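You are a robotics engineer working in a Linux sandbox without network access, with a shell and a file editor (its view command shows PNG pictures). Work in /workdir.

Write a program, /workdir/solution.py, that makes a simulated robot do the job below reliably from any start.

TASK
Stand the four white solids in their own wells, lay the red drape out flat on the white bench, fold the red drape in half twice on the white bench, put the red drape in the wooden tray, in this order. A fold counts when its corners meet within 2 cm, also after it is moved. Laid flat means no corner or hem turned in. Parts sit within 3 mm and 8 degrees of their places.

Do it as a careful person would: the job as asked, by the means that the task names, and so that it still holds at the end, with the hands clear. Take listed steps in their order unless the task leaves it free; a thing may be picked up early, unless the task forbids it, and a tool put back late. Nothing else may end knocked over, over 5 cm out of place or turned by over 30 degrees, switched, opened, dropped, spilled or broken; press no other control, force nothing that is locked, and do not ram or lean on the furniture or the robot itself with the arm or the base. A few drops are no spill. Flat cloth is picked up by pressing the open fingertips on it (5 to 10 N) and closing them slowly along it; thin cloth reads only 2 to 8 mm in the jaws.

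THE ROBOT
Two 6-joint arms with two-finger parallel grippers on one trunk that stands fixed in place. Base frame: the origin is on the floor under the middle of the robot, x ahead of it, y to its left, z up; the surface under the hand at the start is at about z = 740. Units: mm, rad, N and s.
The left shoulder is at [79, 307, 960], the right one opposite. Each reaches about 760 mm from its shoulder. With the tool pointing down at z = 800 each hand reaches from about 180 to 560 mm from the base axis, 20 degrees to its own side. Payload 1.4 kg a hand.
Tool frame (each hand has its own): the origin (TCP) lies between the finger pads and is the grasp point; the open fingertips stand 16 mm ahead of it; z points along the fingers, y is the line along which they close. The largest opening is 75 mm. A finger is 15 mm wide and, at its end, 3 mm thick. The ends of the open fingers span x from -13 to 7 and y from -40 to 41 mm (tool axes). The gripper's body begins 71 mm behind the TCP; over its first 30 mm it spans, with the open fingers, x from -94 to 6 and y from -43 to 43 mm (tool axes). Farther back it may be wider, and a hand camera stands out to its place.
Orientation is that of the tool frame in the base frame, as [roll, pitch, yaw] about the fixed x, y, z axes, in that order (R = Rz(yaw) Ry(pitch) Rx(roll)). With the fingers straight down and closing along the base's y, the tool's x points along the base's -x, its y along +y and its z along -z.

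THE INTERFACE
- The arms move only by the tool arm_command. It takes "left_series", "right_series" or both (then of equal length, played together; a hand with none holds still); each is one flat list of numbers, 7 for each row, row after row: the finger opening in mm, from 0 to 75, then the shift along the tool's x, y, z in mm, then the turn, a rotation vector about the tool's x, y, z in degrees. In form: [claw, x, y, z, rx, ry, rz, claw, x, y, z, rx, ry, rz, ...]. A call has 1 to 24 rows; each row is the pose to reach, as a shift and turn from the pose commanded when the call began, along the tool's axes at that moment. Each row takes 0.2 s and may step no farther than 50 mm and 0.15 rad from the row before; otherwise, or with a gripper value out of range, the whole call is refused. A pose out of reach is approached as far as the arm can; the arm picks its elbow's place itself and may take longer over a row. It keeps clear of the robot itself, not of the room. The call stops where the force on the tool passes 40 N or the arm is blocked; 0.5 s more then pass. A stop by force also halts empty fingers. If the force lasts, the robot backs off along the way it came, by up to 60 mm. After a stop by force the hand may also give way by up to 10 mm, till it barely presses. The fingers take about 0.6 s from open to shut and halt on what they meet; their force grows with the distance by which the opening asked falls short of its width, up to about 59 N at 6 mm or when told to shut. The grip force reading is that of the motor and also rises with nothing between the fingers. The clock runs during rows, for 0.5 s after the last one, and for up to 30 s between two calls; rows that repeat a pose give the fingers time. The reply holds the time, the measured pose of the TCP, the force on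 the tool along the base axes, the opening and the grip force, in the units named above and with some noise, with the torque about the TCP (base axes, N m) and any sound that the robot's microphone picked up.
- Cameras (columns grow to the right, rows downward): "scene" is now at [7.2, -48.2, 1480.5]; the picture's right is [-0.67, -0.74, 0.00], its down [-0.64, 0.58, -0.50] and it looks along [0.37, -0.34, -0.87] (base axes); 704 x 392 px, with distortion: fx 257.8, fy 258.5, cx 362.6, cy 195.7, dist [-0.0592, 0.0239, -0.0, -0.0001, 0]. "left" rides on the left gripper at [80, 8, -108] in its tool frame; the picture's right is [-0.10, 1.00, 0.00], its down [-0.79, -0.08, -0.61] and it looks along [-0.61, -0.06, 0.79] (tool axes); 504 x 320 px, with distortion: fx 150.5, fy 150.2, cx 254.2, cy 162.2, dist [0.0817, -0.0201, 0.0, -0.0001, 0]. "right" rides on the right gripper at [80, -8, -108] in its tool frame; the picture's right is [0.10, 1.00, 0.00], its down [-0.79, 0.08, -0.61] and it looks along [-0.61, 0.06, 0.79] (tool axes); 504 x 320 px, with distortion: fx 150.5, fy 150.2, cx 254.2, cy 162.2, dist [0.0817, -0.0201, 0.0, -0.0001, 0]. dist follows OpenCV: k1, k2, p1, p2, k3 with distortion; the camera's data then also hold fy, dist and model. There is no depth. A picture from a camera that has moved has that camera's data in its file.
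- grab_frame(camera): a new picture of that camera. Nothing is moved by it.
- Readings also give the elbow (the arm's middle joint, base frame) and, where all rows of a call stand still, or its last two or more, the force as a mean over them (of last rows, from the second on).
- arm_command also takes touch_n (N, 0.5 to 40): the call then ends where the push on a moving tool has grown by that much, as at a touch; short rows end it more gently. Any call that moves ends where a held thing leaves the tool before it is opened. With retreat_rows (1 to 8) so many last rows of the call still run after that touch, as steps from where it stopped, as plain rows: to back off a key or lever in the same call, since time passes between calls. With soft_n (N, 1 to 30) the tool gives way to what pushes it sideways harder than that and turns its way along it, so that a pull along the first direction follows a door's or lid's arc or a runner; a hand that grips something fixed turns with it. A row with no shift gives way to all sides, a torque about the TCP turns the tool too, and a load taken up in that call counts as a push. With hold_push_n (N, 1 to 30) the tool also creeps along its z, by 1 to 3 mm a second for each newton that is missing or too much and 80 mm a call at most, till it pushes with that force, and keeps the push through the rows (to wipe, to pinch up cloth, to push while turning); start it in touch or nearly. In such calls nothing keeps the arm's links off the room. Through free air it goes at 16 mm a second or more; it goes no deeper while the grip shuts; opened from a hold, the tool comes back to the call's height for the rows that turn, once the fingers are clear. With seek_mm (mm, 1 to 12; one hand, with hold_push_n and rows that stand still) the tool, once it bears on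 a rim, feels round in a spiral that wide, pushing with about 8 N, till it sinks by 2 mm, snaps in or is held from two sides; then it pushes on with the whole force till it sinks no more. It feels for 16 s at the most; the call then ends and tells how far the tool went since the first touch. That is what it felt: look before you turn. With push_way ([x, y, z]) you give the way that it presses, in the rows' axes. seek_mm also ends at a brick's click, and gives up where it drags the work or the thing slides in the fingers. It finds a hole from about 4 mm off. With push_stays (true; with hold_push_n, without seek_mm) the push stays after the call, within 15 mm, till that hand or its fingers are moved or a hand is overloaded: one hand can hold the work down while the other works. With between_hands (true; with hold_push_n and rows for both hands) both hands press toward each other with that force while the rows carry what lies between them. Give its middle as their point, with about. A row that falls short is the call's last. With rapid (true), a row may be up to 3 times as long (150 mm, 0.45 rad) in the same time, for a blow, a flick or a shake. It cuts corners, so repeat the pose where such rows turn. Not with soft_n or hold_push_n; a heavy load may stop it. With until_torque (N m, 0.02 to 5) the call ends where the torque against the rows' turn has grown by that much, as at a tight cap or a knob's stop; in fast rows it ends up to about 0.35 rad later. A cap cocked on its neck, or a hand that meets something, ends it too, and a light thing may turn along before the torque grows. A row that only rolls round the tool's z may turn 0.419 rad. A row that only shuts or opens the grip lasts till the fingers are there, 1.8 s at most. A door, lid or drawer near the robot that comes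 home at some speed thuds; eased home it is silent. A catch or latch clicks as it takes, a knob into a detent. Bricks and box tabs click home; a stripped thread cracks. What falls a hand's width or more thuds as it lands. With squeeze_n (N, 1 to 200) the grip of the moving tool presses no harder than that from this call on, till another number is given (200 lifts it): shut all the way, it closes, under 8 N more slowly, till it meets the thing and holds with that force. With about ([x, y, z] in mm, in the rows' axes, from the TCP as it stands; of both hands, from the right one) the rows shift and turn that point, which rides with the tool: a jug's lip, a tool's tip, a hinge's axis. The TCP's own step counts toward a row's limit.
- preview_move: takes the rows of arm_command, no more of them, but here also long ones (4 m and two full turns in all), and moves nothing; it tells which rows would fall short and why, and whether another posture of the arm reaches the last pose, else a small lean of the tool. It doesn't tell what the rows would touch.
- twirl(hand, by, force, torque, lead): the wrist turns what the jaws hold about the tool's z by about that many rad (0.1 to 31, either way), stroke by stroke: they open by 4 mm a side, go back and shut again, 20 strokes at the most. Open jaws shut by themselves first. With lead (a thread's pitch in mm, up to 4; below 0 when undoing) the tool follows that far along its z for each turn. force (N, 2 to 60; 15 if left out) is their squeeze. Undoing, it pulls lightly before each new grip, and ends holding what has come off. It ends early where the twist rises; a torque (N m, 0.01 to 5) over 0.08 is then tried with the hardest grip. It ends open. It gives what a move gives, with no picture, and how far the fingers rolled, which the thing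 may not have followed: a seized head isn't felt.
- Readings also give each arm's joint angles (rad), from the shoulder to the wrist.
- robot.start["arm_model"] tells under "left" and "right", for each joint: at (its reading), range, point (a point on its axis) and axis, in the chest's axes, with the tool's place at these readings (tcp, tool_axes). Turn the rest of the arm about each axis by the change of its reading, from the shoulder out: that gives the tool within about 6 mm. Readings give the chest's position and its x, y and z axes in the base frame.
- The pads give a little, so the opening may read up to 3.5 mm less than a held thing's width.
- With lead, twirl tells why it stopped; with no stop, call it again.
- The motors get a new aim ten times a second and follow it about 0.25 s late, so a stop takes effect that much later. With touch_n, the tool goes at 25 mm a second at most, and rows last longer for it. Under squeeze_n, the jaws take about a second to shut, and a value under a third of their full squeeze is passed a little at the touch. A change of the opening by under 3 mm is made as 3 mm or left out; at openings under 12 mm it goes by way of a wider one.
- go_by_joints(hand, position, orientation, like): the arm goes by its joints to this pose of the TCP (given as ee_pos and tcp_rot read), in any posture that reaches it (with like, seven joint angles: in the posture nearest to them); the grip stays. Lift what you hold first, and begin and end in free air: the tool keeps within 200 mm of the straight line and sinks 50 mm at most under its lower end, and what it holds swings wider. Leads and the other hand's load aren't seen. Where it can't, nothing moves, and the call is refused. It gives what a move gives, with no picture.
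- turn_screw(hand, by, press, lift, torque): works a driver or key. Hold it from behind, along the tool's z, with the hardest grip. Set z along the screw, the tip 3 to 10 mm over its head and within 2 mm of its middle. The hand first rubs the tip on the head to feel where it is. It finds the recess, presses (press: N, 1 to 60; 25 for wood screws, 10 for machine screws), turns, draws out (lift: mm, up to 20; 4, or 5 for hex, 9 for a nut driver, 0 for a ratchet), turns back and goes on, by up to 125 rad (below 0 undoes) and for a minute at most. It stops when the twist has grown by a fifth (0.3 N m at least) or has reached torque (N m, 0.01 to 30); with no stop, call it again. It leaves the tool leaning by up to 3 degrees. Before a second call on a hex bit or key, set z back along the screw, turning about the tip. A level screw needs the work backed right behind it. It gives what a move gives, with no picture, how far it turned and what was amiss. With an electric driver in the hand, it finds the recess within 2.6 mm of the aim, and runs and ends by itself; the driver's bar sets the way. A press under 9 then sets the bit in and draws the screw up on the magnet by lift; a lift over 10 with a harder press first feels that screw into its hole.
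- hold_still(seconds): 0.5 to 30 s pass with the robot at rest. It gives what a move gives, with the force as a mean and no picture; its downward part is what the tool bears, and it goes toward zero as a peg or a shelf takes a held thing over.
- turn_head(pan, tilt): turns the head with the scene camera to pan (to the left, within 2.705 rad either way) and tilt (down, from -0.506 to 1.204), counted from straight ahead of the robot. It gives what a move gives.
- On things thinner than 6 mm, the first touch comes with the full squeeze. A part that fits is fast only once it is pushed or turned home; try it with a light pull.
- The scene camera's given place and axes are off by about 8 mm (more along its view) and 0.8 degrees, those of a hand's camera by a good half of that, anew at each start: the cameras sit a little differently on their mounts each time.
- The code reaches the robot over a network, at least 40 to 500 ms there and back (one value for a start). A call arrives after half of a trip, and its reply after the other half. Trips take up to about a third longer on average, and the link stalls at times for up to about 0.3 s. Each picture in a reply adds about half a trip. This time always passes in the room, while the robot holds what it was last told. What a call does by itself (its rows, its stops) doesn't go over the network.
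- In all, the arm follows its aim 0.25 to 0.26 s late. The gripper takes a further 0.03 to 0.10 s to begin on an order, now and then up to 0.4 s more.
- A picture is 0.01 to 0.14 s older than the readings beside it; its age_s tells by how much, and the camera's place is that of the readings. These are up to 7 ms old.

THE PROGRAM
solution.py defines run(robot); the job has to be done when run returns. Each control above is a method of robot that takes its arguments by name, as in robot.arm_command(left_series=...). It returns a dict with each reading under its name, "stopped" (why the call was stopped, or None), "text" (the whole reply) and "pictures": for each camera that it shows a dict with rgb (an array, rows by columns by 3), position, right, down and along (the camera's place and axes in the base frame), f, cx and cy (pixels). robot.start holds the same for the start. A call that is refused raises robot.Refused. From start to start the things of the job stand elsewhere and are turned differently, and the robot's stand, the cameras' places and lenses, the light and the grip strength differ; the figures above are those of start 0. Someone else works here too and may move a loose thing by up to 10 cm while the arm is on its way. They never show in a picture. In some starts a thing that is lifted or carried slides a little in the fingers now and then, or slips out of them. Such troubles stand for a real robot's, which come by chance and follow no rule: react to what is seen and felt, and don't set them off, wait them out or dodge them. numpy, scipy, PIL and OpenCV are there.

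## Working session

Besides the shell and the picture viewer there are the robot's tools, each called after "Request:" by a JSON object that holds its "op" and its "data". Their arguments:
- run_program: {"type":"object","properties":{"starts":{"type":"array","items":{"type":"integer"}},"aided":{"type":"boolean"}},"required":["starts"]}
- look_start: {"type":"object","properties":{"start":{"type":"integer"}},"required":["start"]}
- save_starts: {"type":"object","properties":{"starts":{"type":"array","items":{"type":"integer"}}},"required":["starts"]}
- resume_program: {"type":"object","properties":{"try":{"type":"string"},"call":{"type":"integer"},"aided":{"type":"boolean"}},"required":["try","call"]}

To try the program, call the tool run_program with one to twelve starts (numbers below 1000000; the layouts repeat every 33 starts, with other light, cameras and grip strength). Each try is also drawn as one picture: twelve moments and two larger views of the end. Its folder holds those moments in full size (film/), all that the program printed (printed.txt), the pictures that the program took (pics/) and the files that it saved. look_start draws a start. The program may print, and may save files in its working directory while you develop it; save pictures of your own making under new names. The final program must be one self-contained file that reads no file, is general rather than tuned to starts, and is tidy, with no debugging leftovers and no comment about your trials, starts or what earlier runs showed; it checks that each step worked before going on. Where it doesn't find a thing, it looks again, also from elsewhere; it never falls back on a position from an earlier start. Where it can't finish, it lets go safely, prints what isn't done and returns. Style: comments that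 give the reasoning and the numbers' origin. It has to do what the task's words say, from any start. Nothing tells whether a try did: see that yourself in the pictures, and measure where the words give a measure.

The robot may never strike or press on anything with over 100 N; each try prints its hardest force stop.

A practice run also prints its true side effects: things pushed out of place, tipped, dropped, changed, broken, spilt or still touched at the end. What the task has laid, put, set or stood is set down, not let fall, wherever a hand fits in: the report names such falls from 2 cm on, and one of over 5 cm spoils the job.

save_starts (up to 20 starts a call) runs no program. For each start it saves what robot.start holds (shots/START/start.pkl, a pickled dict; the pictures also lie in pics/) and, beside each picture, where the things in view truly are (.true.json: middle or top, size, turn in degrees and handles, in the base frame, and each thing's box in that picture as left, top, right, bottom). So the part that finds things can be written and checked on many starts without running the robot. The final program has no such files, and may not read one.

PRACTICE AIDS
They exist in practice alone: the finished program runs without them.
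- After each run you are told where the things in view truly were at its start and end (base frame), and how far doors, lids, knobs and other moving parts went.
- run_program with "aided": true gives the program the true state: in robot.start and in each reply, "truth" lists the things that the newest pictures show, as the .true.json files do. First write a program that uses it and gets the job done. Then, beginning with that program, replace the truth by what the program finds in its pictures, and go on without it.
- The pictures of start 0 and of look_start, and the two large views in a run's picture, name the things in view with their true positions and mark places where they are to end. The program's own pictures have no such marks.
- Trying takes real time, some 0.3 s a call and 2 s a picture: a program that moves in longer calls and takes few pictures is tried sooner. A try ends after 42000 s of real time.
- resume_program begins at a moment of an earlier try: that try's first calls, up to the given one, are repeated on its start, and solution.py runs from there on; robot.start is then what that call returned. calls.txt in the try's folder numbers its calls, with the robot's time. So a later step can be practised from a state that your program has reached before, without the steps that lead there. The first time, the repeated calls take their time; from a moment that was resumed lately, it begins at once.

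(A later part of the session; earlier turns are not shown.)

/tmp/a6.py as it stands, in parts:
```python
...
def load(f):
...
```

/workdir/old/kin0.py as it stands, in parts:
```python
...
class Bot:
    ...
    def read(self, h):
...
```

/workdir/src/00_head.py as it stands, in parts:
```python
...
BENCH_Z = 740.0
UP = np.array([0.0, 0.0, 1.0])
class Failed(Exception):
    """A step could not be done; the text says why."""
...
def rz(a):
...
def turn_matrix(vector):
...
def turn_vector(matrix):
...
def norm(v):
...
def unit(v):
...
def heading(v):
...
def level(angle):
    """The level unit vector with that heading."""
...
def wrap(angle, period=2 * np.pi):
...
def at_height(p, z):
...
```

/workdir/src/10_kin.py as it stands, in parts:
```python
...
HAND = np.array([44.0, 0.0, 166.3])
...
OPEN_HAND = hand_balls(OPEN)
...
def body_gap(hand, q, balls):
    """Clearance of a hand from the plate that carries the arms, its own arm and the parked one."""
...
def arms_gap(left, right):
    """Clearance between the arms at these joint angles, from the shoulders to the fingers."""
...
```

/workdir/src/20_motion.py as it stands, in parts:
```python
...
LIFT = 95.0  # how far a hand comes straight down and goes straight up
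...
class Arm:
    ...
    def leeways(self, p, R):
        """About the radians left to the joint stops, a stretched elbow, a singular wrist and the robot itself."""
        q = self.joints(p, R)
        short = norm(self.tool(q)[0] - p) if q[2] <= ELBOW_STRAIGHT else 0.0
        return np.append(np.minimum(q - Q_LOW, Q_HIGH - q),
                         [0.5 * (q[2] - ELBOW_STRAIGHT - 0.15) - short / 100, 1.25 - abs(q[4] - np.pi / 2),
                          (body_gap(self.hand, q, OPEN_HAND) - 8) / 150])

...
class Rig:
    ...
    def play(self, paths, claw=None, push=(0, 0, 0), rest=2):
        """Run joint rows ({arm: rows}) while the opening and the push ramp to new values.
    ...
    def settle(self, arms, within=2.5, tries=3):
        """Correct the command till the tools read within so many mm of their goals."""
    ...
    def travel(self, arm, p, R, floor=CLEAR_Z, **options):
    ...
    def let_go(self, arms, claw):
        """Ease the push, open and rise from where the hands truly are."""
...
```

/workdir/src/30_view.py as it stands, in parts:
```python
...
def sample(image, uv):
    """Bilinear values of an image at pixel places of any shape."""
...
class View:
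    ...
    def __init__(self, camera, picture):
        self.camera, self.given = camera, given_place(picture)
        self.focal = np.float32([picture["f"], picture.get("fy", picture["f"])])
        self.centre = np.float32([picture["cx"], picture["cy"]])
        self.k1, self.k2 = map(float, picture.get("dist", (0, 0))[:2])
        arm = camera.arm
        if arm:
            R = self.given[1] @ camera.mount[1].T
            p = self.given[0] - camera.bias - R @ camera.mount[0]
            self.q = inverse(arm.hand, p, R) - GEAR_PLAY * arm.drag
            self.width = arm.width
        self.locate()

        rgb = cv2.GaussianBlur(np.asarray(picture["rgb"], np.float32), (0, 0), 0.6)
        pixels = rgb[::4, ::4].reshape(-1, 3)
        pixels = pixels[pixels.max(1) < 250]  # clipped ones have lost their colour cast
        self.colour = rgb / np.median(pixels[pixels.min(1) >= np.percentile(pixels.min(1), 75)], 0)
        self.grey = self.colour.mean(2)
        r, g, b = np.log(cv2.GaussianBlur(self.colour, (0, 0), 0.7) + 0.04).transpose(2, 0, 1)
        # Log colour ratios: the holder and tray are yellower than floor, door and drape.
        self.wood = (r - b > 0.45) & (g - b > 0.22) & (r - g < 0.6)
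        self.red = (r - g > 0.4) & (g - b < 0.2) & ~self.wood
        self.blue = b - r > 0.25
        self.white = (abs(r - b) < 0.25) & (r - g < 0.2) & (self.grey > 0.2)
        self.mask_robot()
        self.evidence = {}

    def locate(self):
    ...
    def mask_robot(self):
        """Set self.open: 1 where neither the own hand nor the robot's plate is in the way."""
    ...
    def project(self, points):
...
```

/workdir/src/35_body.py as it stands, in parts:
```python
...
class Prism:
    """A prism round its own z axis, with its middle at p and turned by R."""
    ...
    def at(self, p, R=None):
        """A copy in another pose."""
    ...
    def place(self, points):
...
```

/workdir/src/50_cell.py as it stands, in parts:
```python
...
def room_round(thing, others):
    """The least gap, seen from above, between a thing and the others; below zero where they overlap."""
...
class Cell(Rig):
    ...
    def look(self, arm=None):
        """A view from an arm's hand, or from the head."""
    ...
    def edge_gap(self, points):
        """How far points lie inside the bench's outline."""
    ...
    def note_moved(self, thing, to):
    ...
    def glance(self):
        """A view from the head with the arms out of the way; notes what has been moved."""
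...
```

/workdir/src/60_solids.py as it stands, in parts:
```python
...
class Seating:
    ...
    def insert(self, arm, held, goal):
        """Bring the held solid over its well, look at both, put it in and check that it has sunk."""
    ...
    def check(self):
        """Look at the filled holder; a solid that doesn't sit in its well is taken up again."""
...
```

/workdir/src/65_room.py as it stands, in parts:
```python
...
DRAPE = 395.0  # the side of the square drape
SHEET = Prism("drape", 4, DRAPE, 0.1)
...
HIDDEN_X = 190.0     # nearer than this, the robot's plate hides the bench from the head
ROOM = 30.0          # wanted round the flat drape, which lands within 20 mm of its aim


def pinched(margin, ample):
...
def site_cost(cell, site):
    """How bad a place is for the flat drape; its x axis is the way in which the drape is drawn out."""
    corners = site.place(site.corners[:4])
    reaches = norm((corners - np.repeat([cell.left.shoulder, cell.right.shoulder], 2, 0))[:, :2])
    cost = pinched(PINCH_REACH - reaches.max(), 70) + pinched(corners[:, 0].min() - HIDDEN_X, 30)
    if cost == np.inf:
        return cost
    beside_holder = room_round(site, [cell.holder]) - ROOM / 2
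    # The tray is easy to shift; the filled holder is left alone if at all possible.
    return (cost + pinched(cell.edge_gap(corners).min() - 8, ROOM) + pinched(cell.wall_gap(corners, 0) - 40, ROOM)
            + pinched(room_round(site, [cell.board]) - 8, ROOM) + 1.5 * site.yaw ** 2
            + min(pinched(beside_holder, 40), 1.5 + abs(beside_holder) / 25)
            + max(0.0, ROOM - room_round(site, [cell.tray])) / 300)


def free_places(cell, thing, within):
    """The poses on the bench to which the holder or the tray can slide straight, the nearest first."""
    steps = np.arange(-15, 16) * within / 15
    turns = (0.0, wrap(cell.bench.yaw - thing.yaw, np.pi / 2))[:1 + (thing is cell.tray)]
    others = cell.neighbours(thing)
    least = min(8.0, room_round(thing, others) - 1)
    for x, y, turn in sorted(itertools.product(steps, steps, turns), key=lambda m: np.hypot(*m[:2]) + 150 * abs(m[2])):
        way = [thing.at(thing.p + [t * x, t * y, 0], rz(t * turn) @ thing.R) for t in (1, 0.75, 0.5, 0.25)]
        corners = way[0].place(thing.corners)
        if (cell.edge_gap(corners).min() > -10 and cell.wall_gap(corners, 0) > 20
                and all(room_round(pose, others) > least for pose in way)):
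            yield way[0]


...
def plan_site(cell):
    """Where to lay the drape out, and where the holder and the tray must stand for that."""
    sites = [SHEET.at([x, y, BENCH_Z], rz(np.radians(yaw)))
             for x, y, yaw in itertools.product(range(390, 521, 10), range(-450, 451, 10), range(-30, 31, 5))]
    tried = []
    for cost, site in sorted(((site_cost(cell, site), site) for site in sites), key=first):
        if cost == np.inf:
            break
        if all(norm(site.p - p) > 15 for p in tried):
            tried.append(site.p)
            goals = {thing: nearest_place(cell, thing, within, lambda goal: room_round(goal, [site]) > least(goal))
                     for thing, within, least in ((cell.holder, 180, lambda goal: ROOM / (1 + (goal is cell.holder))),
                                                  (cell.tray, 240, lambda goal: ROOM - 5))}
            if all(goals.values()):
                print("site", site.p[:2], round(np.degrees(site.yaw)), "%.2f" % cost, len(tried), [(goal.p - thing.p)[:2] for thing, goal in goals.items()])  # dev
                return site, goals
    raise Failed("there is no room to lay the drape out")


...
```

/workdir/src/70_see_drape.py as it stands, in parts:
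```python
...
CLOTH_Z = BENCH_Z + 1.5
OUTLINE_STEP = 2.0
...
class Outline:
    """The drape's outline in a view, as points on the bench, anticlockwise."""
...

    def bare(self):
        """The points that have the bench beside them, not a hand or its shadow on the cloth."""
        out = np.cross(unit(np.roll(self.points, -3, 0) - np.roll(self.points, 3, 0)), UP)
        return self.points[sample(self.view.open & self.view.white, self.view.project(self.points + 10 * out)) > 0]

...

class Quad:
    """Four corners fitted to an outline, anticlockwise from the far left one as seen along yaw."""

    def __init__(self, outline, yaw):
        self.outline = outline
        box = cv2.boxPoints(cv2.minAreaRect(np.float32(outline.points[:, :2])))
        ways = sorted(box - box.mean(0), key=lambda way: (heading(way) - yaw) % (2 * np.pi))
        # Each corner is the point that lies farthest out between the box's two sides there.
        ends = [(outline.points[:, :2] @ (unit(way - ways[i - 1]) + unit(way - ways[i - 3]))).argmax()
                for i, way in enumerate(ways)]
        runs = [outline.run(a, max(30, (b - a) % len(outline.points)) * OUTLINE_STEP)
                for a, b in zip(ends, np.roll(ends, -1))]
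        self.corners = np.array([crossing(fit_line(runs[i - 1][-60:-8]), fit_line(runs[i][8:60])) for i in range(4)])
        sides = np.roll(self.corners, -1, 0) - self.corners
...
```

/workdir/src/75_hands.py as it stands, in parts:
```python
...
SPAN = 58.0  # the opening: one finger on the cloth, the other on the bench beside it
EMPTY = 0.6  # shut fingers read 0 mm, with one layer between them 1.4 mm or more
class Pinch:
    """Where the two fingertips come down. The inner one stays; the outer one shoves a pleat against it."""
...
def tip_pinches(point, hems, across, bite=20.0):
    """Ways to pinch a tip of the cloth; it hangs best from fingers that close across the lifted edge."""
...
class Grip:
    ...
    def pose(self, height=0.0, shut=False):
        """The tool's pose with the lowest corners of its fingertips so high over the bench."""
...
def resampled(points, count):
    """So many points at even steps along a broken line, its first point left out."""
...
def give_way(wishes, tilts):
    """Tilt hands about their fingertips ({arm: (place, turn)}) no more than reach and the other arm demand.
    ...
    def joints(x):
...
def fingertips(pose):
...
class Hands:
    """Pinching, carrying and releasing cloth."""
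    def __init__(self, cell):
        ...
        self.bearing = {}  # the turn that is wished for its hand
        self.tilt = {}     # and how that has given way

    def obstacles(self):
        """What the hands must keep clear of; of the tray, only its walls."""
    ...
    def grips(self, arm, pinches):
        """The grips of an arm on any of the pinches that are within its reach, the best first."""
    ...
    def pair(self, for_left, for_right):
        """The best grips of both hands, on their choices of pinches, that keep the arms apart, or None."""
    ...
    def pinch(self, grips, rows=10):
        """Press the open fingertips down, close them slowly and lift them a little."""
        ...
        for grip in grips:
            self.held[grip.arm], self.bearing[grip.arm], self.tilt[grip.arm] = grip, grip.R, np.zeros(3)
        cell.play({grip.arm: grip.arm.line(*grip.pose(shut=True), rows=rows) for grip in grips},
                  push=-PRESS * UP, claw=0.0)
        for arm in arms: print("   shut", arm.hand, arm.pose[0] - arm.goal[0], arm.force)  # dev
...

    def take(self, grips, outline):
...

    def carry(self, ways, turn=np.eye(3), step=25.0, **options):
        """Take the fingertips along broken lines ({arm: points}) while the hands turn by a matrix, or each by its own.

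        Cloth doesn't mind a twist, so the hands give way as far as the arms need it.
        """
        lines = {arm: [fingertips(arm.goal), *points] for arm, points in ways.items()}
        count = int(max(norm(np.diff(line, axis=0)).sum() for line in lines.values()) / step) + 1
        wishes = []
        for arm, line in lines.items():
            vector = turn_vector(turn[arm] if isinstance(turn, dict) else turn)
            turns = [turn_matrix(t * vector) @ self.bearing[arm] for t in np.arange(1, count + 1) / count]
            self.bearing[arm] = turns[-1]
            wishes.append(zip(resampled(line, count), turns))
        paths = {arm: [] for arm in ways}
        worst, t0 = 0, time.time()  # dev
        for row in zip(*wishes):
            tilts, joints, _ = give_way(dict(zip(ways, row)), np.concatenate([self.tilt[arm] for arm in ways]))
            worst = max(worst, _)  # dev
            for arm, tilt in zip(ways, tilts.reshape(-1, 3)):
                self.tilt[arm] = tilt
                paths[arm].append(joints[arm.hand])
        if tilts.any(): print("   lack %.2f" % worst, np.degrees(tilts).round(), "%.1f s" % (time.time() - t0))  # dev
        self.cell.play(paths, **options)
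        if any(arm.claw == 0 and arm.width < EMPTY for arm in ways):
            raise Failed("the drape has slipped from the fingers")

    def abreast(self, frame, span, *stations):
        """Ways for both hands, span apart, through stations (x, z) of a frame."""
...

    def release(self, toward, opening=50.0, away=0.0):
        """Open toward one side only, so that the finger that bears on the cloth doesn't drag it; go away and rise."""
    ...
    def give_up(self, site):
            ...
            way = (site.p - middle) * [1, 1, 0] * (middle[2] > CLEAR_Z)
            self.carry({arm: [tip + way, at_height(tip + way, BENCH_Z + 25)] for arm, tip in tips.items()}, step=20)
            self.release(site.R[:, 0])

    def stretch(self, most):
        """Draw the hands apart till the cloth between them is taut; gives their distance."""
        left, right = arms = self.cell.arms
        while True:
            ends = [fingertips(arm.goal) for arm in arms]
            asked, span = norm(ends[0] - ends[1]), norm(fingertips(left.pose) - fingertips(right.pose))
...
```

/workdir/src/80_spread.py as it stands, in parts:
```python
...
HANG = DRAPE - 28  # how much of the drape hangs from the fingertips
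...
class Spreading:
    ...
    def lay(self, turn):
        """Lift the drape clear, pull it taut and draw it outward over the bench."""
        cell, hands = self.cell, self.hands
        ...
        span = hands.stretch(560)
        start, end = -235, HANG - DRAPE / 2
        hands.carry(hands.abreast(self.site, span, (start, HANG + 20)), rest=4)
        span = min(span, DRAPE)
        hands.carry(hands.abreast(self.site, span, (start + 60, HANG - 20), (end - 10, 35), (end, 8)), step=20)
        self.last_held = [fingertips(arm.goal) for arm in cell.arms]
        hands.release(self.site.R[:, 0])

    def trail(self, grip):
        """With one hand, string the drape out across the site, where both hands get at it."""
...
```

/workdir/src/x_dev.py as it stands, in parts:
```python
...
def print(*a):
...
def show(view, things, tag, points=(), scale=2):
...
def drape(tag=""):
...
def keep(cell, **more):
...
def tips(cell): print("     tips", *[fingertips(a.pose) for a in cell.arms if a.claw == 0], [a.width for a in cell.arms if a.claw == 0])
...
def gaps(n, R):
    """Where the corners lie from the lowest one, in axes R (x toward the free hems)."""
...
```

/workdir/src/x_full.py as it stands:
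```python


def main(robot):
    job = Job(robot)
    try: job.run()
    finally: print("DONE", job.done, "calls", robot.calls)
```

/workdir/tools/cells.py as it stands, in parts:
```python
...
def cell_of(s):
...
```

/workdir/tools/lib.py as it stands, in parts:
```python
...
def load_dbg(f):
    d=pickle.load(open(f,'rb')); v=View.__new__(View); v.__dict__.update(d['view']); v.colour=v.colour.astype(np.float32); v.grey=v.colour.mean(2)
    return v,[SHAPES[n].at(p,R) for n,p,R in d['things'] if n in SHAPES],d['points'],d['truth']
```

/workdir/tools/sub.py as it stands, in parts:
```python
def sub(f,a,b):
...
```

```bash
cd /workdir && cat > /tmp/g2.py <<'EOF'
exec(open('/workdir/tools/cells.py').read())
S=pickle.load(open('/workdir/tools/sites.pkl','rb'))
for s in (28,13,32,0,4):
  c=cell_of(s); site=SHEET.at(*S[s][:2]); h=Hands(c)
  for t,g in zip((c.holder,c.tray),S[s][2]): c.note_moved(t,t.at(*g))
  c.tray.p=c.tray.p+25*unit(c.tray.p-site.p)
  sg=np.sign(site.p[1]); lead,trail=c.arms[::int(sg)]
  for far,x in ((1,10),(1,35),(1,60),(1,85),(-1,-170),(-1,-130),(-1,-90)):
    f=site; inward=sg*f.R[:,1]; back=-far*f.R[:,0]
    free=f.place(np.array([x,-sg*197,0]))
    a,b=free+34*back+34*inward,free+145*back+34*inward
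    g=h.grips(lead,[Pinch(a,inward)]); ks=h.grips(trail,[Pinch(b,inward)])
    if not g or not ks: print(s,far,round(free[0]),len(g),len(ks)); continue
    g=g[0]; res=[]
    for lean in (-20,0,20):
        R=turn_matrix(np.radians(lean)*np.cross(UP,back))@turn_matrix(np.radians(55)*np.cross(UP,inward))@g.R
        t,j,l=give_way({lead:(a+22*UP,R)},np.zeros(3))
        gap,k=max(((min(30,*[arms_gap(**j,**{trail.hand:trail.joints(*k.pose(z))}) for z in (0,40,LIFT)])+k.merit,k) for k in ks),key=first)
        ends=[]
        for d in (60,130,200):
            w={lead:(a+(380-d)*inward+20*UP,R),trail:(b+(380-d)*inward+20*UP,k.R)}
            t2,j2,l2=give_way(w,np.zeros(6)); t2,j2,l2=give_way(w,t2); ends.append("%d/%d/%.2f"%(*np.degrees(norm(t2.reshape(2,3))),l2))
        res.append((round(gap)-abs(lean)/10,lean,round(np.degrees(k.lean)),round(np.degrees(norm(t))),ends))
    print(s,far,round(free[0]),'lean',round(np.degrees(g.lean)),[r[0] for r in res],max(res)[1:])
EOF
python3 /tmp/g2.py
```

```text
28 1 423 lean 0 [22.0, 6.0, -3.0] (-20, -5, 0, ['15/50/0.00', '2/27/0.00', '1/12/0.00'])
28 1 448 lean 5 [28.0, 30.0, 28.0] (0, -10, 0, ['0/35/0.00', '3/18/0.00', '1/2/0.00'])
28 1 473 lean 10 [28.0, 30.0, 28.0] (0, -20, 0, ['0/35/0.00', '4/16/0.00', '2/1/0.00'])
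28 1 498 lean 15 [28.0, 30.0, 28.0] (0, 20, 0, ['0/41/0.00', '0/23/0.00', '3/8/0.00'])
28 -1 243 lean -10 [28.0, 22.0, 11.0] (-20, -10, 0, ['0/60/0.00', '0/41/0.00', '0/27/0.00'])
28 -1 283 lean 0 [28.0, 30.0, 22.0] (0, 0, 0, ['0/63/0.01', '0/41/0.00', '0/27/0.00'])
28 -1 323 lean 0 [21.0, 28.0, 11.0] (0, 5, 0, ['0/75/0.08', '1/45/0.00', '4/29/0.00'])
13 1 433 lean 10 [24.0, 8.0, 3.0] (-20, 0, 0, ['0/31/0.00', '0/16/0.00', '2/1/0.00'])
13 1 458 lean 15 [28.0, 13.0, 6.0] (-20, 5, 0, ['0/32/0.00', '0/15/0.00', '6/4/0.00'])
13 1 483 lean 20 [22.0, 23.0, 18.0] (0, 20, 0, ['0/27/0.00', '5/11/0.00', '8/5/0.00'])
13 1 508 lean 25 [16.0, 15.0, 25.0] (20, 30, 0, ['6/25/0.00', '7/10/0.00', '9/3/0.00'])
13 -1 253 lean -5 [28.0, 30.0, 19.0] (0, -10, 0, ['0/48/0.00', '4/33/0.00', '2/21/0.00'])
13 -1 293 lean 0 [28.0, 30.0, 22.0] (0, 0, 0, ['0/49/0.00', '1/33/0.00', '12/21/0.00'])
13 -1 333 lean 0 [27.0, 30.0, 17.0] (0, 0, 0, ['1/57/0.00', '3/39/0.00', '7/27/0.00'])
32 1 423 lean 25 [10.0, 0.0, -8.0] (-20, 0, 0, ['9/12/0.00', '11/9/0.00', '11/9/0.00'])
32 1 448 lean 30 [3.0, 9.0, 0.0] (0, 10, 0, ['11/11/0.00', '13/6/0.00', '13/6/0.01'])
32 1 473 lean 35 [-3.0, 6.0, 18.0] (20, 30, 0, ['7/9/0.01', '9/5/0.00', '13/11/0.01'])
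32 1 498 lean 40 [-7.0, 4.0, 16.0] (20, 30, 0, ['6/10/0.02', '7/8/0.01', '8/7/0.01'])
32 -1 243 lean 0 [28.0, 30.0, 28.0] (0, -15, 7, ['0/33/0.00', '3/23/0.00', '2/12/0.00'])
32 -1 283 lean 10 [28.0, 30.0, 28.0] (0, 0, 0, ['0/30/0.00', '0/18/0.00', '0/6/0.00'])
32 -1 323 lean 20 [28.0, 30.0, 28.0] (0, 0, 0, ['0/36/0.00', '0/24/0.00', '0/13/0.00'])
0 1 403 lean 0 [18.0, 18.0, 12.0] (0, 15, 0, ['5/61/0.00', '0/36/0.00', '0/20/0.00'])
0 1 428 lean 0 [28.0, 30.0, 28.0] (0, 0, 0, ['7/63/0.01', '0/34/0.00', '3/18/0.00'])
0 1 453 lean 0 [28.0, 30.0, 28.0] (0, -5, 0, ['12/69/0.04', '2/35/0.00', '5/18/0.00'])
0 1 478 lean 0 [28.0, 30.0, 28.0] (0, 10, 0, ['36/72/0.20', '4/41/0.00', '1/24/0.00'])
0 -1 223 lean -15 [20.0, 9.0, 7.0] (-20, -5, 0, ['17/82/0.31', '0/52/0.00', '0/34/0.00'])
0 -1 263 lean -5 [19.0, 21.0, 5.0] (0, 5, 0, ['3/76/0.45', '0/54/0.00', '4/34/0.00'])
0 -1 303 lean 0 [16.0, 19.0, 1.0] (0, 15, 0, ['3/71/0.62', '1/58/0.00', '3/35/0.00'])
4 1 399 lean 0 [-22.0, -6.0, 13.0] (20, 15, 0, ['66/78/1.01', '86/75/0.33', '0/45/0.00'])
4 1 423 lean 0 [-17.0, 12.0, 13.0] (20, 15, 0, ['34/75/1.03', '73/74/0.35', '0/46/0.00'])
4 1 447 lean 0 [-27.0, -4.0, 16.0] (20, 10, 0, ['26/77/1.06', '17/73/0.39', '1/46/0.00'])
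4 1 471 lean 0 [-23.0, -8.0, 13.0] (20, 15, 0, ['30/84/1.11', '22/72/0.43', '3/47/0.00'])
4 -1 225 lean -15 [4.0, 5.0, -11.0] (0, 20, 0, ['96/73/1.16', '15/70/0.50', '8/49/0.00'])
4 -1 263 lean 0 [0.0, 8.0, -5.0] (0, 30, 0, ['76/70/1.25', '10/68/0.60', '0/51/0.00'])
4 -1 302 lean 0 [2.0, 3.0, -7.0] (0, 35, 0, ['64/68/1.36', '73/68/0.71', '3/58/0.01'])
```

```bash
cd /workdir && cat > /tmp/e.py <<'EOF'
import sys; sys.path.insert(0,'tools')
from sub import sub
# motion: keep the wrist off the shoulder's axis
sub('20_motion.py','''        """About the radians left to the joint stops, a stretched elbow, a singular wrist and the robot itself."""''','''        """About the radians left to the joint stops, to singular elbow, wrist and shoulder, and to the robot itself."""''')
sub('20_motion.py','''                          (body_gap(self.hand, q, OPEN_HAND) - 8) / 150])''','''                          (norm((p - R @ HAND - self.shoulder)[:2]) - 45) / 300,
                          (body_gap(self.hand, q, OPEN_HAND) - 8) / 150])''')
# seeing
s=open('src/70_see_drape.py').read()
a,b=s.index('    def bare(self):'),s.index('class Quad:')
s=s[:a]+'''    def bare(self, frame):
        """The points that have the bench beside them, not a hand, and the outward normals there, in a frame."""
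        out = np.cross(unit(np.roll(self.points, -4, 0) - np.roll(self.points, 4, 0)), UP)
        bare = sample(self.view.bench, self.view.project(self.points + 10 * out)) > 0
        return (self.points[bare] - frame.p) @ frame.R, out[bare] @ frame.R

    def agreement(self, view, place):
        """How well another view agrees on the cloth round a place: its overlap over the union."""
        spots = at_height(place, CLOTH_Z) + np.mgrid[-90:91:6, -90:91:6, 0:1].reshape(3, -1).T
        (was_red, was_bare), (is_red, is_bare) = (sample(np.dstack([v.red & v.open, v.bench]), v.project(spots)).T
                                                  for v in (self.view, view))
        overlap = (was_red & is_red).sum() + 1
        return overlap / (overlap + (was_red & is_bare | was_bare & is_red).sum())

    def find_end(self, guess, width, sides=(1, -1)):
        """The frame in the middle of a straight end of the drape, x pointing away from the cloth.

        Hands may hide the corners, so it is fitted to the end's edge and to the side edges next to it.
        """
        frame = guess
        for reach in (75, 25, 10):
            (x, y, _), (ahead, aside, _) = (table.T for table in self.bare(frame))
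            on_end = (ahead > 0.85) & (abs(x) < reach) & (abs(y) < width / 2 + reach)
            if on_end.sum() < width / 4 / OUTLINE_STEP:
                raise Failed("the end of the drape does not lie where it should")
            slope, shift = siegelslopes(x[on_end], y[on_end])
            near = abs(x - shift - slope * y + 50) < 40
            offsets = [(y + slope * (x - shift - slope * y) - side * width / 2)[near & (side * aside > 0.85)]
                       for side in sides]
            offsets = [np.median(o[abs(o) < reach]) for o in offsets if (abs(o) < reach).sum() > 5]
            if not offsets:
                raise Failed("the sides of the drape are hidden")
            middle = np.mean(offsets)
            frame = frame.at(frame.place(np.array([shift + slope * middle, middle, 0])), frame.R @ rz(-np.arctan(slope)))
        return frame


'''+s[b:]
open('src/70_see_drape.py','w').write(s)
sub('30_view.py','''        self.mask_robot()
''','''        self.mask_robot()
        self.bench = self.open & self.white & (self.grey > 0.38)  # shadows are lighter than that, the hands darker
''')
# hands
sub('75_hands.py','''        self.tilt = {}     # and how that has given way
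''','''        self.tilt = {}     # and how that has given way
        self.landed = {}   # where its inner finger truly came down
''')
sub('75_hands.py','''grip, grip.R, np.zeros(3)
''','''grip, grip.R, np.zeros(3)
            self.landed[grip.arm] = at_height(fingertips(grip.arm.pose) + SPAN / 2 * grip.pinch.way, BENCH_Z)
''')
s=open('src/75_hands.py').read()
a,b=s.index('    def carry(self'),s.index('    def abreast(')
s=s[:a]+'''    def carry(self, ways, turn=np.eye(3), step=25.0, **options):
        """Take the fingertips along broken lines ({arm: points}) while the hands turn by a matrix.

        Cloth doesn't mind a twist, so the hands give way as far as the arms need it.
        """
        lines, vector = [[fingertips(arm.goal), *points] for arm, points in ways.items()], turn_vector(turn)
        count = int(max(150 * norm(vector), *(norm(np.diff(line, axis=0)).sum() for line in lines)) / step) + 1
        tilts, rows = np.concatenate([self.tilt[arm] for arm in ways]), []
        worst = 0  # dev
        for t, *places in zip(np.arange(1, count + 1) / count, *(resampled(line, count) for line in lines)):
            tilts, joints, lack = give_way(
                {arm: (p, turn_matrix(t * vector) @ self.bearing[arm]) for arm, p in zip(ways, places)}, tilts)
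            worst = max(worst, lack)  # dev
            if lack > 0.2:
                print("   lack %.2f" % lack, places, np.degrees(tilts).round())  # dev
                raise Failed("the hands cannot carry the drape that way")
            rows.append(joints)
        if worst > 0.02 or abs(tilts).max() > 0.5: print("   lack %.2f" % worst, np.degrees(tilts).round())  # dev
        for arm, tilt in zip(ways, tilts.reshape(-1, 3)):
            self.tilt[arm], self.bearing[arm] = tilt, turn @ self.bearing[arm]
        self.cell.play({arm: [row[arm.hand] for row in rows] for arm in ways}, **options)
        if any(arm.claw == 0 and arm.width < EMPTY for arm in ways):
            raise Failed("the drape has slipped from the fingers")

'''+s[b:]
open('src/75_hands.py','w').write(s)
sub('75_hands.py','''            self.carry({arm: [tip + way, at_height(tip + way, BENCH_Z + 25)] for arm, tip in tips.items()}, step=20)
            self.release(site.R[:, 0])
''','''            try:
                self.carry({arm: [tip + way, at_height(tip + way, BENCH_Z + 25)] for arm, tip in tips.items()}, step=20)
                self.release(site.R[:, 0])
            except Failed as trouble:
                print(f"Letting go where the hands are: {trouble}.")
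                cell.let_go(list(tips), SPAN)
                self.held = {}
''')
# spreading: either direction
sub('80_spread.py','''        """Lift the drape clear, pull it taut and draw it outward over the bench."""''','''        """Lift the drape clear, pull it taut and draw it over the bench."""''')
sub('80_spread.py','''        start, end = -235, HANG - DRAPE / 2
        hands.carry(hands.abreast(self.site, span, (start, HANG + 20)), rest=4)
        span = min(span, DRAPE)
        hands.carry(hands.abreast(self.site, span, (start + 60, HANG - 20), (end - 10, 35), (end, 8)), step=20)
        self.last_held = [fingertips(arm.goal) for arm in cell.arms]
        hands.release(self.site.R[:, 0])
''','''        # The hem trails some 35 mm behind where it first hung. Outward is the easier way,
        # unless a hand would have to begin right over its shoulder.
        stations = np.array([(-235, HANG + 20), (-175, HANG - 20), (HANG - DRAPE / 2 - 10, 35), (HANG - DRAPE / 2, 8)])
        starts = hands.abreast(self.site, span, stations[0])
        way = 1 if min(norm((starts[arm][0] - arm.shoulder)[:2]) for arm in cell.arms) > 185 else -1
        hands.carry(hands.abreast(self.site, span, stations[0] * [way, 1]), rest=4)
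        hands.carry(hands.abreast(self.site, min(span, DRAPE), *stations[1:] * [way, 1]), step=20)
        print("   laid", way)  # dev
        self.last_held = [fingertips(arm.goal) for arm in cell.arms]
        hands.release(way * self.site.R[:, 0])
''')
# room
sub('65_room.py','''cell.edge_gap(corners).min() > -10 and''','''cell.edge_gap(corners).min() > -thing.across / 9 and''')
sub('65_room.py','''(cell.tray, 240, lambda goal: ROOM - 5))}''','''(cell.tray, 260, lambda goal: FINGER_ROOM))}''')
sub('65_room.py','''max(0.0, ROOM - room_round(site, [cell.tray])) / 300)''','''max(0.0, FINGER_ROOM - room_round(site, [cell.tray])) / 300)''')
sub('65_room.py','''within 20 mm of its aim
''','''within 20 mm of its aim
FINGER_ROOM = 45.0   # wanted beside an edge that is to be pinched
''')
EOF
python3 /tmp/e.py
cat > src/85_fold.py <<'EOF'
# --------------------------------------------------------- folding the drape

EDGE_BITE = 34.0  # from a straight edge to the inner finger
HALF = 184.0      # the length of a folded side: half the drape, less what the springy fold takes up
PUSHED_IN = 9.0   # how much of the cloth a pinch pushes in under the inner finger
STRIP = Prism("drape", 4, HALF, 0.1, length=DRAPE)


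class Folding:
    """The third step: two folds."""

    def __init__(self, hands, site):
        self.cell, self.hands, self.site = hands.cell, hands, site

    def quad(self):
        return Quad(Outline(self.cell.glance()), self.site.yaw)

    def strip_cost(self, strip):
        """How bad a place is for the once folded drape. Both hands have to get at one end of it."""
        cell = self.cell
        lacks = [ROOM - room_round(strip, [cell.holder]), ROOM / 2 - room_round(strip, [cell.board]),
                 FINGER_ROOM + 12 - room_round(strip, [cell.tray]), ROOM - cell.edge_gap(strip.place(strip.corners)).min()]
        return np.square([*np.maximum(lacks, 0) / 8, (strip.p[0] - 380) / 30, (abs(strip.p[1]) - 190) / 100,
                          strip.yaw / 0.1]).sum()

    def take_hem(self, quad):
        """Pinch both ends of the far hem, or else of the near one; gives how far in from its ends."""
        hands = self.hands
        for *ends, side in ((0, 3, 3), (1, 2, 1)):
            corners, inward = quad.corners[ends], -quad.out[side]
            along = unit(corners[::-1] - corners)
            grips = hands.pair(*(tip_pinches(p, (hem, inward), inward) for p, hem in zip(corners, along)))
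            if grips:
                hands.take(grips, quad.outline)
                print("   ways", [round(np.degrees(np.arccos(g.pinch.way @ inward))) for g in grips])  # dev
                return np.array([np.array([hem, inward]) @ (hands.landed[grip.arm] - PUSHED_IN * grip.pinch.way - p)
                                 for grip, p, hem in zip(grips, corners, along)])
        raise Failed("neither the far hem nor the near one is within reach")

    def first(self):
        """Hang the drape from one hem, lay its lower half toward the robot and its upper half back over that.

        This way the held hem is drawn out flat at the end, where it would curl back if merely turned over.
        """
        cell, hands = self.cell, self.hands
        quad = self.quad()
        strip = min((STRIP.at([x, self.site.p[1] + y, BENCH_Z], rz(np.radians(yaw))) for x, y, yaw in itertools.product(
            range(340, 451, 10), range(-100, 101, 10), range(-15, 16, 5))), key=self.strip_cost)
        insets = self.take_hem(quad)
        print("   strip", strip.p[:2], round(np.degrees(strip.yaw)), "%.1f" % self.strip_cost(strip), "insets", insets.round().tolist()); drape("got"); tips(cell)  # dev
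        between = fingertips(cell.left.goal) - fingertips(cell.right.goal)
        turn = rz(wrap(strip.yaw + np.pi / 2 - heading(between)))
        hands.carry(hands.abreast(self.site, norm(between), (0, 200)), rest=0)
        hands.carry(hands.abreast(strip, norm(between), (40, HANG + 30)), turn, step=20)
        span = hands.stretch(DRAPE + 10)
        hands.carry(hands.abreast(strip, span, (122, HANG + 20)), step=20, rest=6)
        # A little more than half is laid, so that the head sees past the hands.
        hands.carry(hands.abreast(strip, span, (77, HANG - 15), (-125, HANG - 230)), step=16)
        outline = Outline(cell.look())
        show(outline.view, [], "mid"); drape("mid")  # dev
        hem = outline.find_end(strip.at(strip.place(HALF / 2 * level(0))), DRAPE - 5)
        aside = (insets[1, 0] - insets[0, 0]) / 2

        def ways(*stations):
            # A few millimetres more than the span keep the held hem taut.
            return {arm: [hem.place(np.array([-depth - short, aside + side * (span / 2 + 3), z]))
                          for short, z in stations] for arm, depth, side in zip(cell.arms, insets[:, 1], (1, -1))}

        hands.carry(ways((150, 150), (45, 60), (16, 20)), hem.R @ strip.R.T, step=16)
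        cell.settle(cell.arms)
        hands.carry(ways((0, 14)), step=5)
        show(cell.look(), [], "end"); print("FOLD1 hem", hem.p[:2], "%.1f span %.1f" % (np.degrees(hem.yaw), span)); drape("end"); tips(cell)  # dev
        hands.release(hem.R[:, 0])
        quad = self.quad()
        show(quad.outline.view, [], "once"); drape("once"); gaps(1, hem.R); keep(cell, site=(self.site.p, self.site.R))  # dev
        if abs(quad.lengths - [HALF, DRAPE, HALF, DRAPE]).max() > 30:
            raise Failed("the corners of the first fold do not meet")

    def plan_turn_over(self, arms, pinches):
        """Grips for the leading and the following hand, and the turn by which the first makes room.

        With its body 55 degrees ahead of its fingertips, the leading hand also holds its edge the way it is to lie.
        """
        inward, best = pinches[0].way, (-np.inf,)
        leads, follows = (self.hands.grips(arm, [pinch]) for arm, pinch in zip(arms, pinches))
        for lead, lean, twist in itertools.product(leads[:1], (0, -0.35, 0.35), (0, -0.17, 0.17)):
            turn = rz(twist) @ turn_matrix(lean * inward) @ turn_matrix(np.radians(55) * np.cross(UP, inward))
            joints = give_way({lead.arm: (lead.pinch.inner + 22 * UP, turn @ lead.R)}, np.zeros(3))[1]
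            for grip in follows:
                gap = min(arms_gap(**joints, **{grip.arm.hand: grip.arm.joints(*grip.pose(z))}) for z in (0, 45, LIFT))
                merit = min(gap, 20) / 20 + grip.merit - abs(lean) / 2 - 3 * abs(twist)
                best = max(best, (merit, gap, lead, turn, grip), key=first)
        if len(best) == 1 or best[1] < 0:
            raise Failed("the hands cannot both reach the end of the folded drape")
        print("   plan %.2f gap %.0f" % best[:2], np.degrees(turn_vector(best[3])).round(), np.degrees([best[2].lean, best[4].lean]))  # dev
        return best[2:]

    def second(self):
        """Take the end that both hands reach, draw the rest after it, and turn it over onto the other end."""
        cell, hands, quad = self.cell, self.hands, self.quad()
        # Each end by its free corner and the one on the first fold; the hand on the side to which they go leads.
        side = 1 if quad.p[1] > 0 else -1
        (held, lower), arms = (quad.corners[[3, 2]], quad.corners[[0, 1]])[::side], cell.arms[::side]
        along, inward = unit(held[1] - held[0]), -quad.out[1 + side]
        pinches = [Pinch(p + EDGE_BITE * inward, inward) for p in (held[0] + 34 * along, held[1] - 40 * along)]
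        lead, turn, follow = self.plan_turn_over(arms, pinches)
        hands.take([lead], quad.outline)
        hands.carry({lead.arm: [lead.pinch.inner + 22 * UP]}, turn, step=16)
        cell.travel(follow.arm, *follow.pose(LIFT), claw=SPAN, rest=0)
        hands.pinch([follow])
        insets = {arm: np.array([along, inward]) @ (hands.landed[arm] - held[0]) - [0, PUSHED_IN] for arm in arms}
        print("   insets2", [v.round().tolist() for v in insets.values()]); drape("got2"); tips(cell)  # dev
        # The farther out the other end lies, the more it has to come; lifting alone draws it by 55 mm.
        draw = np.clip(abs(quad.p[1]) - 20, 150, 230)
        hands.carry({arm: [hands.landed[arm] - out * inward + z * UP for out, z in ((15, 60), (draw - 55, 110))]
                     for arm in arms}, step=16)
        outline, width = Outline(cell.look()), norm(lower[1] - lower[0])
        show(outline.view, [], "drawn"); drape("drawn")  # dev
        end = outline.find_end(STRIP.at(at_height(lower.mean(0) - draw * inward, BENCH_Z), rz(heading(inward))),
                               width, [-side])

        def ways(*stations):
            return {arm: [end.place(np.array([-depth - short, side * (inset - width / 2), z])) for short, z in stations]
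                    for arm, (inset, depth) in insets.items()}

        hands.carry(ways((190, 145), (110, 135), (42, 60), (16, 24)), rz(end.yaw - heading(inward)), step=16)
        cell.settle(arms)
        hands.carry(ways((0, 20)), step=5)
        print("FOLD2 corner", end.place(np.array([0, -side * width / 2, 0]))[:2], "%.1f" % np.degrees(wrap(end.yaw - heading(inward)))); drape("end2"); tips(cell)  # dev
        # Barely opened and drawn off forward, the fingers comb the edge flat.
        hands.release(UP + 0.3 * inward, 24, 50 * end.R[:, 0])
        quad = self.quad()
        show(quad.outline.view, [], "twice"); drape("twice"); gaps(2, end.R * [1, side, 1]); keep(cell, site=(self.site.p, self.site.R))  # dev
        if abs(quad.lengths - 200).max() > 30:
            raise Failed("the corners of the second fold do not meet")
        return -end.R[:, 0]
EOF
sed -i 's/v.grey=v.colour.mean(2)$/v.grey=v.colour.mean(2); v.bench=v.open\&v.white\&(v.grey>0.38)/' tools/lib.py
cat src/60_solids.py; tools/b.sh x_dev.py x_full.py
```

```text
# --------------------------------------------------------- seating the solids

SOLIDS = [CUBE, HEXAGON, CYLINDER, BALL]  # the round ones last: they leave the fingers most choice
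PAD = np.array([-2.0, 0.0, 5.0])  # the point between the pads that is put on a solid's axis
WELL_DEPTH = 16.0
BALL_SINKS = 24.0 - np.sqrt(24.0 ** 2 - 17.0 ** 2)  # it rests on its well's rim
DIP = np.radians(12)  # a tilt that lets a corner of the foot some 5 mm into the well


def grip_pose(solid, lean):
    """The tool's pose with the pads on a ball's middle or on the upper half of a prism."""
    R = solid.R @ tool_turn(0, lean)
    rise = 0.0 if solid.name == BALL.name else 0.22 * solid.height
    return solid.place(rise * UP) - R @ PAD, R


def seated_pose(shape, holder):
    sinks = BALL_SINKS if shape.name == BALL.name else WELL_DEPTH
    return shape.at(holder.place(WELLS[shape.name][0] + (shape.height / 2 - sinks) * UP), holder.R)


def holds(arm, solid):
    return arm.claw == 0 and -5 < arm.width - solid.across < 1.5


class Seating:
    """The first step: each solid into its well."""

    def __init__(self, cell):
        self.cell = cell

    def run(self):
        cell = self.cell
        self.locate(SOLIDS, [cell.board.p], 190)
        # Beyond 670 mm a well takes a lean so flat that the hand's camera meets the bench.
        beyond = norm((cell.holder.p - cell.nearest_arm(cell.holder.p).shoulder)[:2]) + 54 - 670
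        if beyond > 0:
            self.fetch_holder(np.clip(beyond + 15, 25, 70))
        for _ in range(20):
            if len(cell.seated) == len(SOLIDS):
                self.check()
                if len(cell.seated) == len(SOLIDS):
                    return
            self.next_move()
        raise Failed("the solids would not all go into their wells")

    def others(self, *solids):
        """What may hide a part of these solids."""
        names = [solid.name for solid in solids]
        return [other for other in (self.cell.holder, *self.cell.solids.values()) if other.name not in names]

    def locate(self, shapes, places, radius):
        """Look for solids round one place after the other, then again from new sides."""
        cell, best = self.cell, [(-1.0, None)]
        for place in places * 2:
            views = cell.inspect(cell.nearest_arm(place), at_height(place, BENCH_Z + 35), 260, 5)
            floors = [0.0, HOLDER.height] if len(shapes) == 1 and cell.holder.gap(place) < radius else [0.0]
            if views:
                found = find_solids(shapes, views, place, radius, floors, self.others(*shapes))
                print("locate", place, [("%.2f" % s, miss(b)) for s, b in found])  # dev
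                best = max(best, found, key=lambda pairs: sum(map(first, pairs)))
            if min(map(first, best)) > 0.45:
                break
        if min(map(first, best)) < 0.25:
            raise Failed("a solid is nowhere to be seen")
        cell.solids.update({solid.name: solid for _, solid in best})

    def search(self, solid, last_seen):
        """Find a solid again: where the bench looks changed from the head, or where it last was."""
        cell = self.cell
        cell.seated.discard(solid.name)
        view = cell.glance()
        ratio = np.log((view.grey + 0.05) / (cell.first_glance.grey + 0.05))
        change = from_above(view, (abs(ratio - np.median(ratio)) > 0.08) & view.white, BENCH_Z + 15)
        change = cv2.GaussianBlur(change, (0, 0), 20 / MAP_STEP)
        change[cell.bench.gap(MAP + BENCH_Z * UP) > 30] = 0
        for known in [other.p for other in self.others(solid, HOLDER)] + cell.vacated:
            change[norm((MAP - known)[..., :2]) < 55] = 0
        places = [MAP[np.unravel_index(change.argmax(), change.shape)]] if change.max() > 0.15 else []
        print("search", solid.name, places, "%.2f" % change.max())  # dev
        self.locate([solid], [at_height(p, BENCH_Z + 20) for p in places + [last_seen]], 120)

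    def easiest(self, arm, solid, lean, spare):
        """Which of a solid's twins is the easiest to hold with that lean and spare opening."""
        cell, balls = self.cell, hand_balls(solid.across + spare)
        obstacles = cell.obstacles(but=solid)
        # Judged 3 mm higher: it does no harm if the fingertips touch down beside the solid.
        return max(((cell.ease(arm, *grip_pose(twin.raised(3), lean), balls, obstacles), twin)
                    for twin in solid.twins()), key=first)

    def plan(self, solid, goal):
        """The ease, arm, lean and twins of the easiest way to bring solid to goal in one grip."""
        plans = [(-np.inf,)]
        for arm in self.cell.arms:
            for lean in [0.0] if solid.name == BALL.name else LEANS:
                put, end = self.easiest(arm, goal, lean, 12)
                if put > max(plans, key=first)[0]:
                    take, start = self.easiest(arm, solid, lean, 22)
                    plans.append((min(take, put), arm, lean, start, end))
        return max(plans, key=first)

    def relay(self, solid, goal):
        """A plan that stands the solid on a free spot from where one grip gets it to goal."""
        cell, plans = self.cell, [(-np.inf,)]
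        spots = (MAP[::14, ::14] + (BENCH_Z + 5) * UP).reshape(-1, 3)
        room = np.min([thing.gap(spots) for thing in cell.obstacles()] + [cell.edge_gap(spots)], 0)
        spots = spots[(room > 60) & (spots[:, 0] > 240)]
        shoulders = [cell.nearest_arm(p).shoulder for p in (solid.p, goal.p)]
        strain = np.max([abs(norm(spots - shoulder) - 450) for shoulder in shoulders], 0)
        for spot in spots[np.argsort(strain)[:12]]:
            facing = heading(spot - shoulders[1]) + cell.chance.uniform(-0.4, 0.4)
            stand = solid.at(at_height(spot, BENCH_Z + solid.height / 2), rz(facing))
            ease, *way = self.plan(solid, stand)
            plans.append((min(ease, self.plan(stand, goal)[0]), *way))
            if plans[-1][0] > 2 * EASY:
                break
        return max(plans, key=first)

    def next_move(self):
        cell = self.cell
        waiting = [solid for solid in cell.solids.values() if solid.name not in cell.seated]
        for solid in waiting:
            goal = seated_pose(solid, cell.holder)
            for find, finish in ((self.plan, self.insert), (self.relay, self.set_down)):
                ease, *plan = find(solid, goal)
                print(solid.name, find.__name__, "%.2f" % ease, plan and (plan[0].hand, round(np.degrees(plan[1]))), "call", SPY[0].calls)  # dev
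                if ease > EASY:
                    return self.transfer(*plan, finish)
        self.fetch_holder(40)

    def fetch_holder(self, distance):
        """Pull the holder toward the nearer arm, by the way that leaves it the most room."""
        cell = self.cell
        toward = heading(cell.nearest_arm(cell.holder.p).shoulder - cell.holder.p)
        goals = [cell.holder.at(cell.holder.p + distance / np.cos(aside) * level(toward + aside))
                 for aside in (0, -0.3, 0.3, -0.6, 0.6)]
        loose = [thing for thing in cell.obstacles(but=HOLDER) if thing.name not in cell.seated]
        cell.shift(cell.holder, max(goals, key=lambda goal: min(15, room_round(goal, loose))))

    def transfer(self, arm, lean, start, end, finish):
        """Move one solid; after a mishap, put it back or find out where it has got to."""
        cell, held = self.cell, None
        cell.park([other for other in cell.arms if other is not arm])
        try:
            start, held = self.take(arm, start, lean)
            try:
                cell.move(arm, *grip_pose(start.raised(LIFT), lean), step=15, rest=0)
                finish(arm, held, end)
                cell.vacated.append(start.p)
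            except Failed as trouble:
                if not holds(arm, held):
                    raise
                print(f"Putting the {start.name} back: {trouble}.")
                self.set_down(arm, held, start)
                cell.glance()
        except Failed as trouble:
            print(f"Looking for the {start.name} again: {trouble}.")
            last_seen = arm.pose[0] if held else start.p
            cell.let_go([arm], OPEN)
            self.search(start, last_seen)

    def take(self, arm, solid, lean):
        """Look at a solid again on the way down and grip it; gives its pose, and that in the hand."""
        cell, others, views = self.cell, self.others(solid), []
        cell.travel(arm, *grip_pose(solid.raised(LIFT), lean), claw=solid.across + 22, rest=3)
        for height in (35, 10):
            views.append(cell.look(arm))
            solid = fit_solid(solid, views, others, (5, 5, 1.5, 0, 0, 0.04))
            print("   look", solid.name, "%.2f" % solid_score(solid, views[-1:], others)[0], miss(solid))  # dev
            if solid_score(solid, views, others)[0] < 0.25:
                raise Failed("it is not where it was seen")
            cell.move(arm, *grip_pose(solid.raised(height), lean), step=12, rest=3)
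        cell.settle([arm])
        cell.move(arm, *grip_pose(solid, lean), step=4, rest=1)
        cell.stay([arm], 4, claw=0.0)
        if not holds(arm, solid):
            raise Failed(f"the fingers read {arm.width:.0f} mm on it")
        held = solid.within(*arm.pose)
        # The pads have centred it and squared it up.
        return solid, held.at(held.p * [1, 0, 1], tool_turn(0, lean).T)

    def in_hand(self, arm, held):
        """A view from the hand, and the held solid's pose in the hand as that shows it.

        A solid slides downward, if at all. One view hardly tells a turn between
        the pads from a shift, so a turn is believed only if it fits clearly better.
        """
        if not holds(arm, held):
            raise Failed("it has slipped out")
        view = self.cell.look(arm)
        expected = held.carried_by(*view.tool)
        slides = -np.arange(0, 25.0)[:, None] * UP
        scores = solid_score(expected, [view], shifts=slides, blur=1.2) + 0.004 * slides[:, 2]
        slid = fit_solid(expected.at(expected.p + slides[scores.argmax()]), [view], (), (0.7, 0.7, 2, 0, 0, 0))
        fits = [(solid_score(slid, [view])[0] + 0.15, slid)]
        for angle in np.radians([-30, -15, 0, 15, 30]):
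            turned = held.at(held.p - PAD).carried_by(PAD, ry(angle)).carried_by(*view.tool)
            turned = fit_solid(turned, [view], (), (2, 0.3, 2, 0, 0.1, 0), (7, 5, 4, 3, 2, 2), view.tool[1])
            fits.append((solid_score(turned, [view])[0], turned))
        fit = max(fits, key=first)[1]
        print("   held", np.array([f[0] for f in fits]) * 10, fit.p - expected.p, miss(fit)); show(view, [fit, expected], "held")  # dev
        return view, fit.within(*view.tool)

    def set_down(self, arm, held, goal):
        cell = self.cell
        cell.travel(arm, *held.carrier(goal.raised(LIFT)), CLEAR_Z + 10, rest=3)
        _, held = self.in_hand(arm, held)
        cell.move(arm, *held.carrier(goal.raised(12)), step=15)
        cell.move(arm, *held.carrier(goal), step=3, push=-2 * UP)
        cell.solids[held.name] = goal.at(at_height(held.carried_by(*arm.pose).p, goal.p[2]))
        cell.let_go([arm], held.across + 14)

    def insert(self, arm, held, goal):
        """Bring the held solid over its well, look at both, put it in and check that it has sunk."""
        cell, seat, height = self.cell, goal.within(self.cell.holder.p, self.cell.holder.R), LIFT
        for _ in range(10):
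            if cell.ease(arm, *held.carrier(goal.raised(15)), hand_balls(held.across), self.others(held)) < 0:
                raise Failed("its well is out of reach now")
            pose = held.carrier(goal.raised(height))
            cell.play({arm: arm.swing(*pose, CLEAR_Z + 10) if height == LIFT else arm.line(*pose, 15)}, rest=3)
            view, held = self.in_hand(arm, held)
            if not cell.refind(cell.holder, view, [held.carried_by(*view.tool)]) and height == LIFT:
                raise Failed("the holder is not where it was")
            old, goal = goal, seat.carried_by(cell.holder.p, cell.holder.R)
            if norm(goal.p - old.p) > 15:
                height = LIFT
            elif height == LIFT:
                height = WELL_DEPTH + 25
            else:
                self.lower_into_well(arm, held, goal)
                off = held.carried_by(*arm.pose).p - goal.p
                print("   down", off, arm.force)  # dev
                if off[2] < 7 and norm(off[:2]) < 9:
                    cell.solids[held.name] = goal
                    cell.seated.add(held.name)
                    return cell.let_go([arm], held.across + 14)
                height = LIFT
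        raise Failed("it does not go into its well")

    def lower_into_well(self, arm, held, goal):
        """Dip a corner of the foot into the well, slide it to the well's corner and stand it up.

        The well's walls then guide the soft wrist, which can't be aimed to the 1 mm they leave.
        """
        cell = self.cell
        obstacles, balls = cell.obstacles(but=held), hand_balls(held.across)

        def tipped(way, beyond, height, tilt):
            """The tool's pose with the foot's corner at way so far beyond and above the well's."""
            R = turn_matrix(tilt * np.cross(UP, unit(goal.R @ way))) @ goal.R
            foot = way - held.height / 2 * UP
            corner = goal.place(foot + beyond * unit(way)) + (WELL_DEPTH + height) * UP
            return held.carrier(goal.at(corner - R @ foot, R))

        if held.name == BALL.name:
            cell.move(arm, *held.carrier(goal.raised(12)), step=6)
            cell.settle([arm])
        else:
            way = max(held.corners[:held.sides] * [1, 1, 0],
                      key=lambda way: cell.ease(arm, *tipped(way, 0, -5, DIP), balls, obstacles)
                      + cell.chance.uniform(0, 0.1))
            cell.move(arm, *tipped(way, -9, 9, DIP), step=12)
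            cell.settle([arm])
            for *stage, side_push in ((-8, -5, DIP, 0), (5, -9, DIP, 1), (3, -WELL_DEPTH, 0, 1)):
                cell.play({arm: arm.line(*tipped(way, *stage), step=8, rows=5)}, rest=0,
                          push=side_push * unit(goal.R @ way) - 1.5 * UP)
        cell.play({arm: arm.line(*held.carrier(goal), rows=4)}, push=-2 * UP)

    def check(self):
        """Look at the filled holder; a solid that doesn't sit in its well is taken up again."""
        cell = self.cell
        views = cell.inspect(cell.nearest_arm(cell.holder.p), cell.holder.p + 30 * UP, 230, 4)
        holder = fit_solid(cell.holder, views, self.others(HOLDER), (5, 5, 2, 0, 0, 0.05), edges=wood_edges)
        for solid in self.others(HOLDER):
            seat, others = seated_pose(solid, holder), self.others(solid)
            tilt = 0.0 if solid.name == BALL.name else 0.1
            fit = fit_solid(seat, views, others, (3, 3, 3, tilt, tilt, 0))
            print("check", solid.name, "%.2f" % solid_score(fit, views, others)[0], fit.p - seat.p, miss(fit))  # dev
            if (solid_score(fit, views, others)[0] < 0.25 or norm(fit.p - seat.p) > 6
                    or fit.R[2, 2] < np.cos(np.radians(6))):
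                print(f"The {solid.name} does not sit in its well.")
                cell.seated.discard(solid.name)
                cell.solids[solid.name] = fit
2571 lines
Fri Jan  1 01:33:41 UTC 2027
```

```bash
cd /workdir
cat > /tmp/g3.py <<'EOF'
exec(open('/workdir/tools/lib.py').read())
v,_,_,T=load_dbg(glob.glob('runs/049*/dbg*mid.pkl')[0]); o=Outline(v)
f=o.find_end(STRIP.at([510,120,740],rz(-0.08)),390); print(f.place(np.array([[0,195,0],[0,-195,0]])),T['red drape']['own_corners'])
v,_,_,T=load_dbg(glob.glob('runs/062*/dbg*_b.pkl')[0]); o=Outline(v)
f=o.find_end(STRIP.at([395,270,740],rz(1.6)),188,[-1]); print(f.place(np.array([[0,-94,0]])),np.degrees(f.yaw),T['red drape']['own_corners'])
EOF
python3 /tmp/g3.py
```

```text
[[496.56 301.97 740.  ]
 [480.17 -87.69 740.  ]] [[270.0, 296.0, 882.0], [498.0, 299.0, 741.0], [482.0, -90.0, 741.0], [277.0, -58.0, 859.0]]
[[514.05 246.36 740.  ]] 88.03930383910154 [[502.0, 239.0, 747.0], [515.0, 244.0, 741.0], [494.0, -93.0, 800.0], [486.0, -86.0, 796.0]]
```

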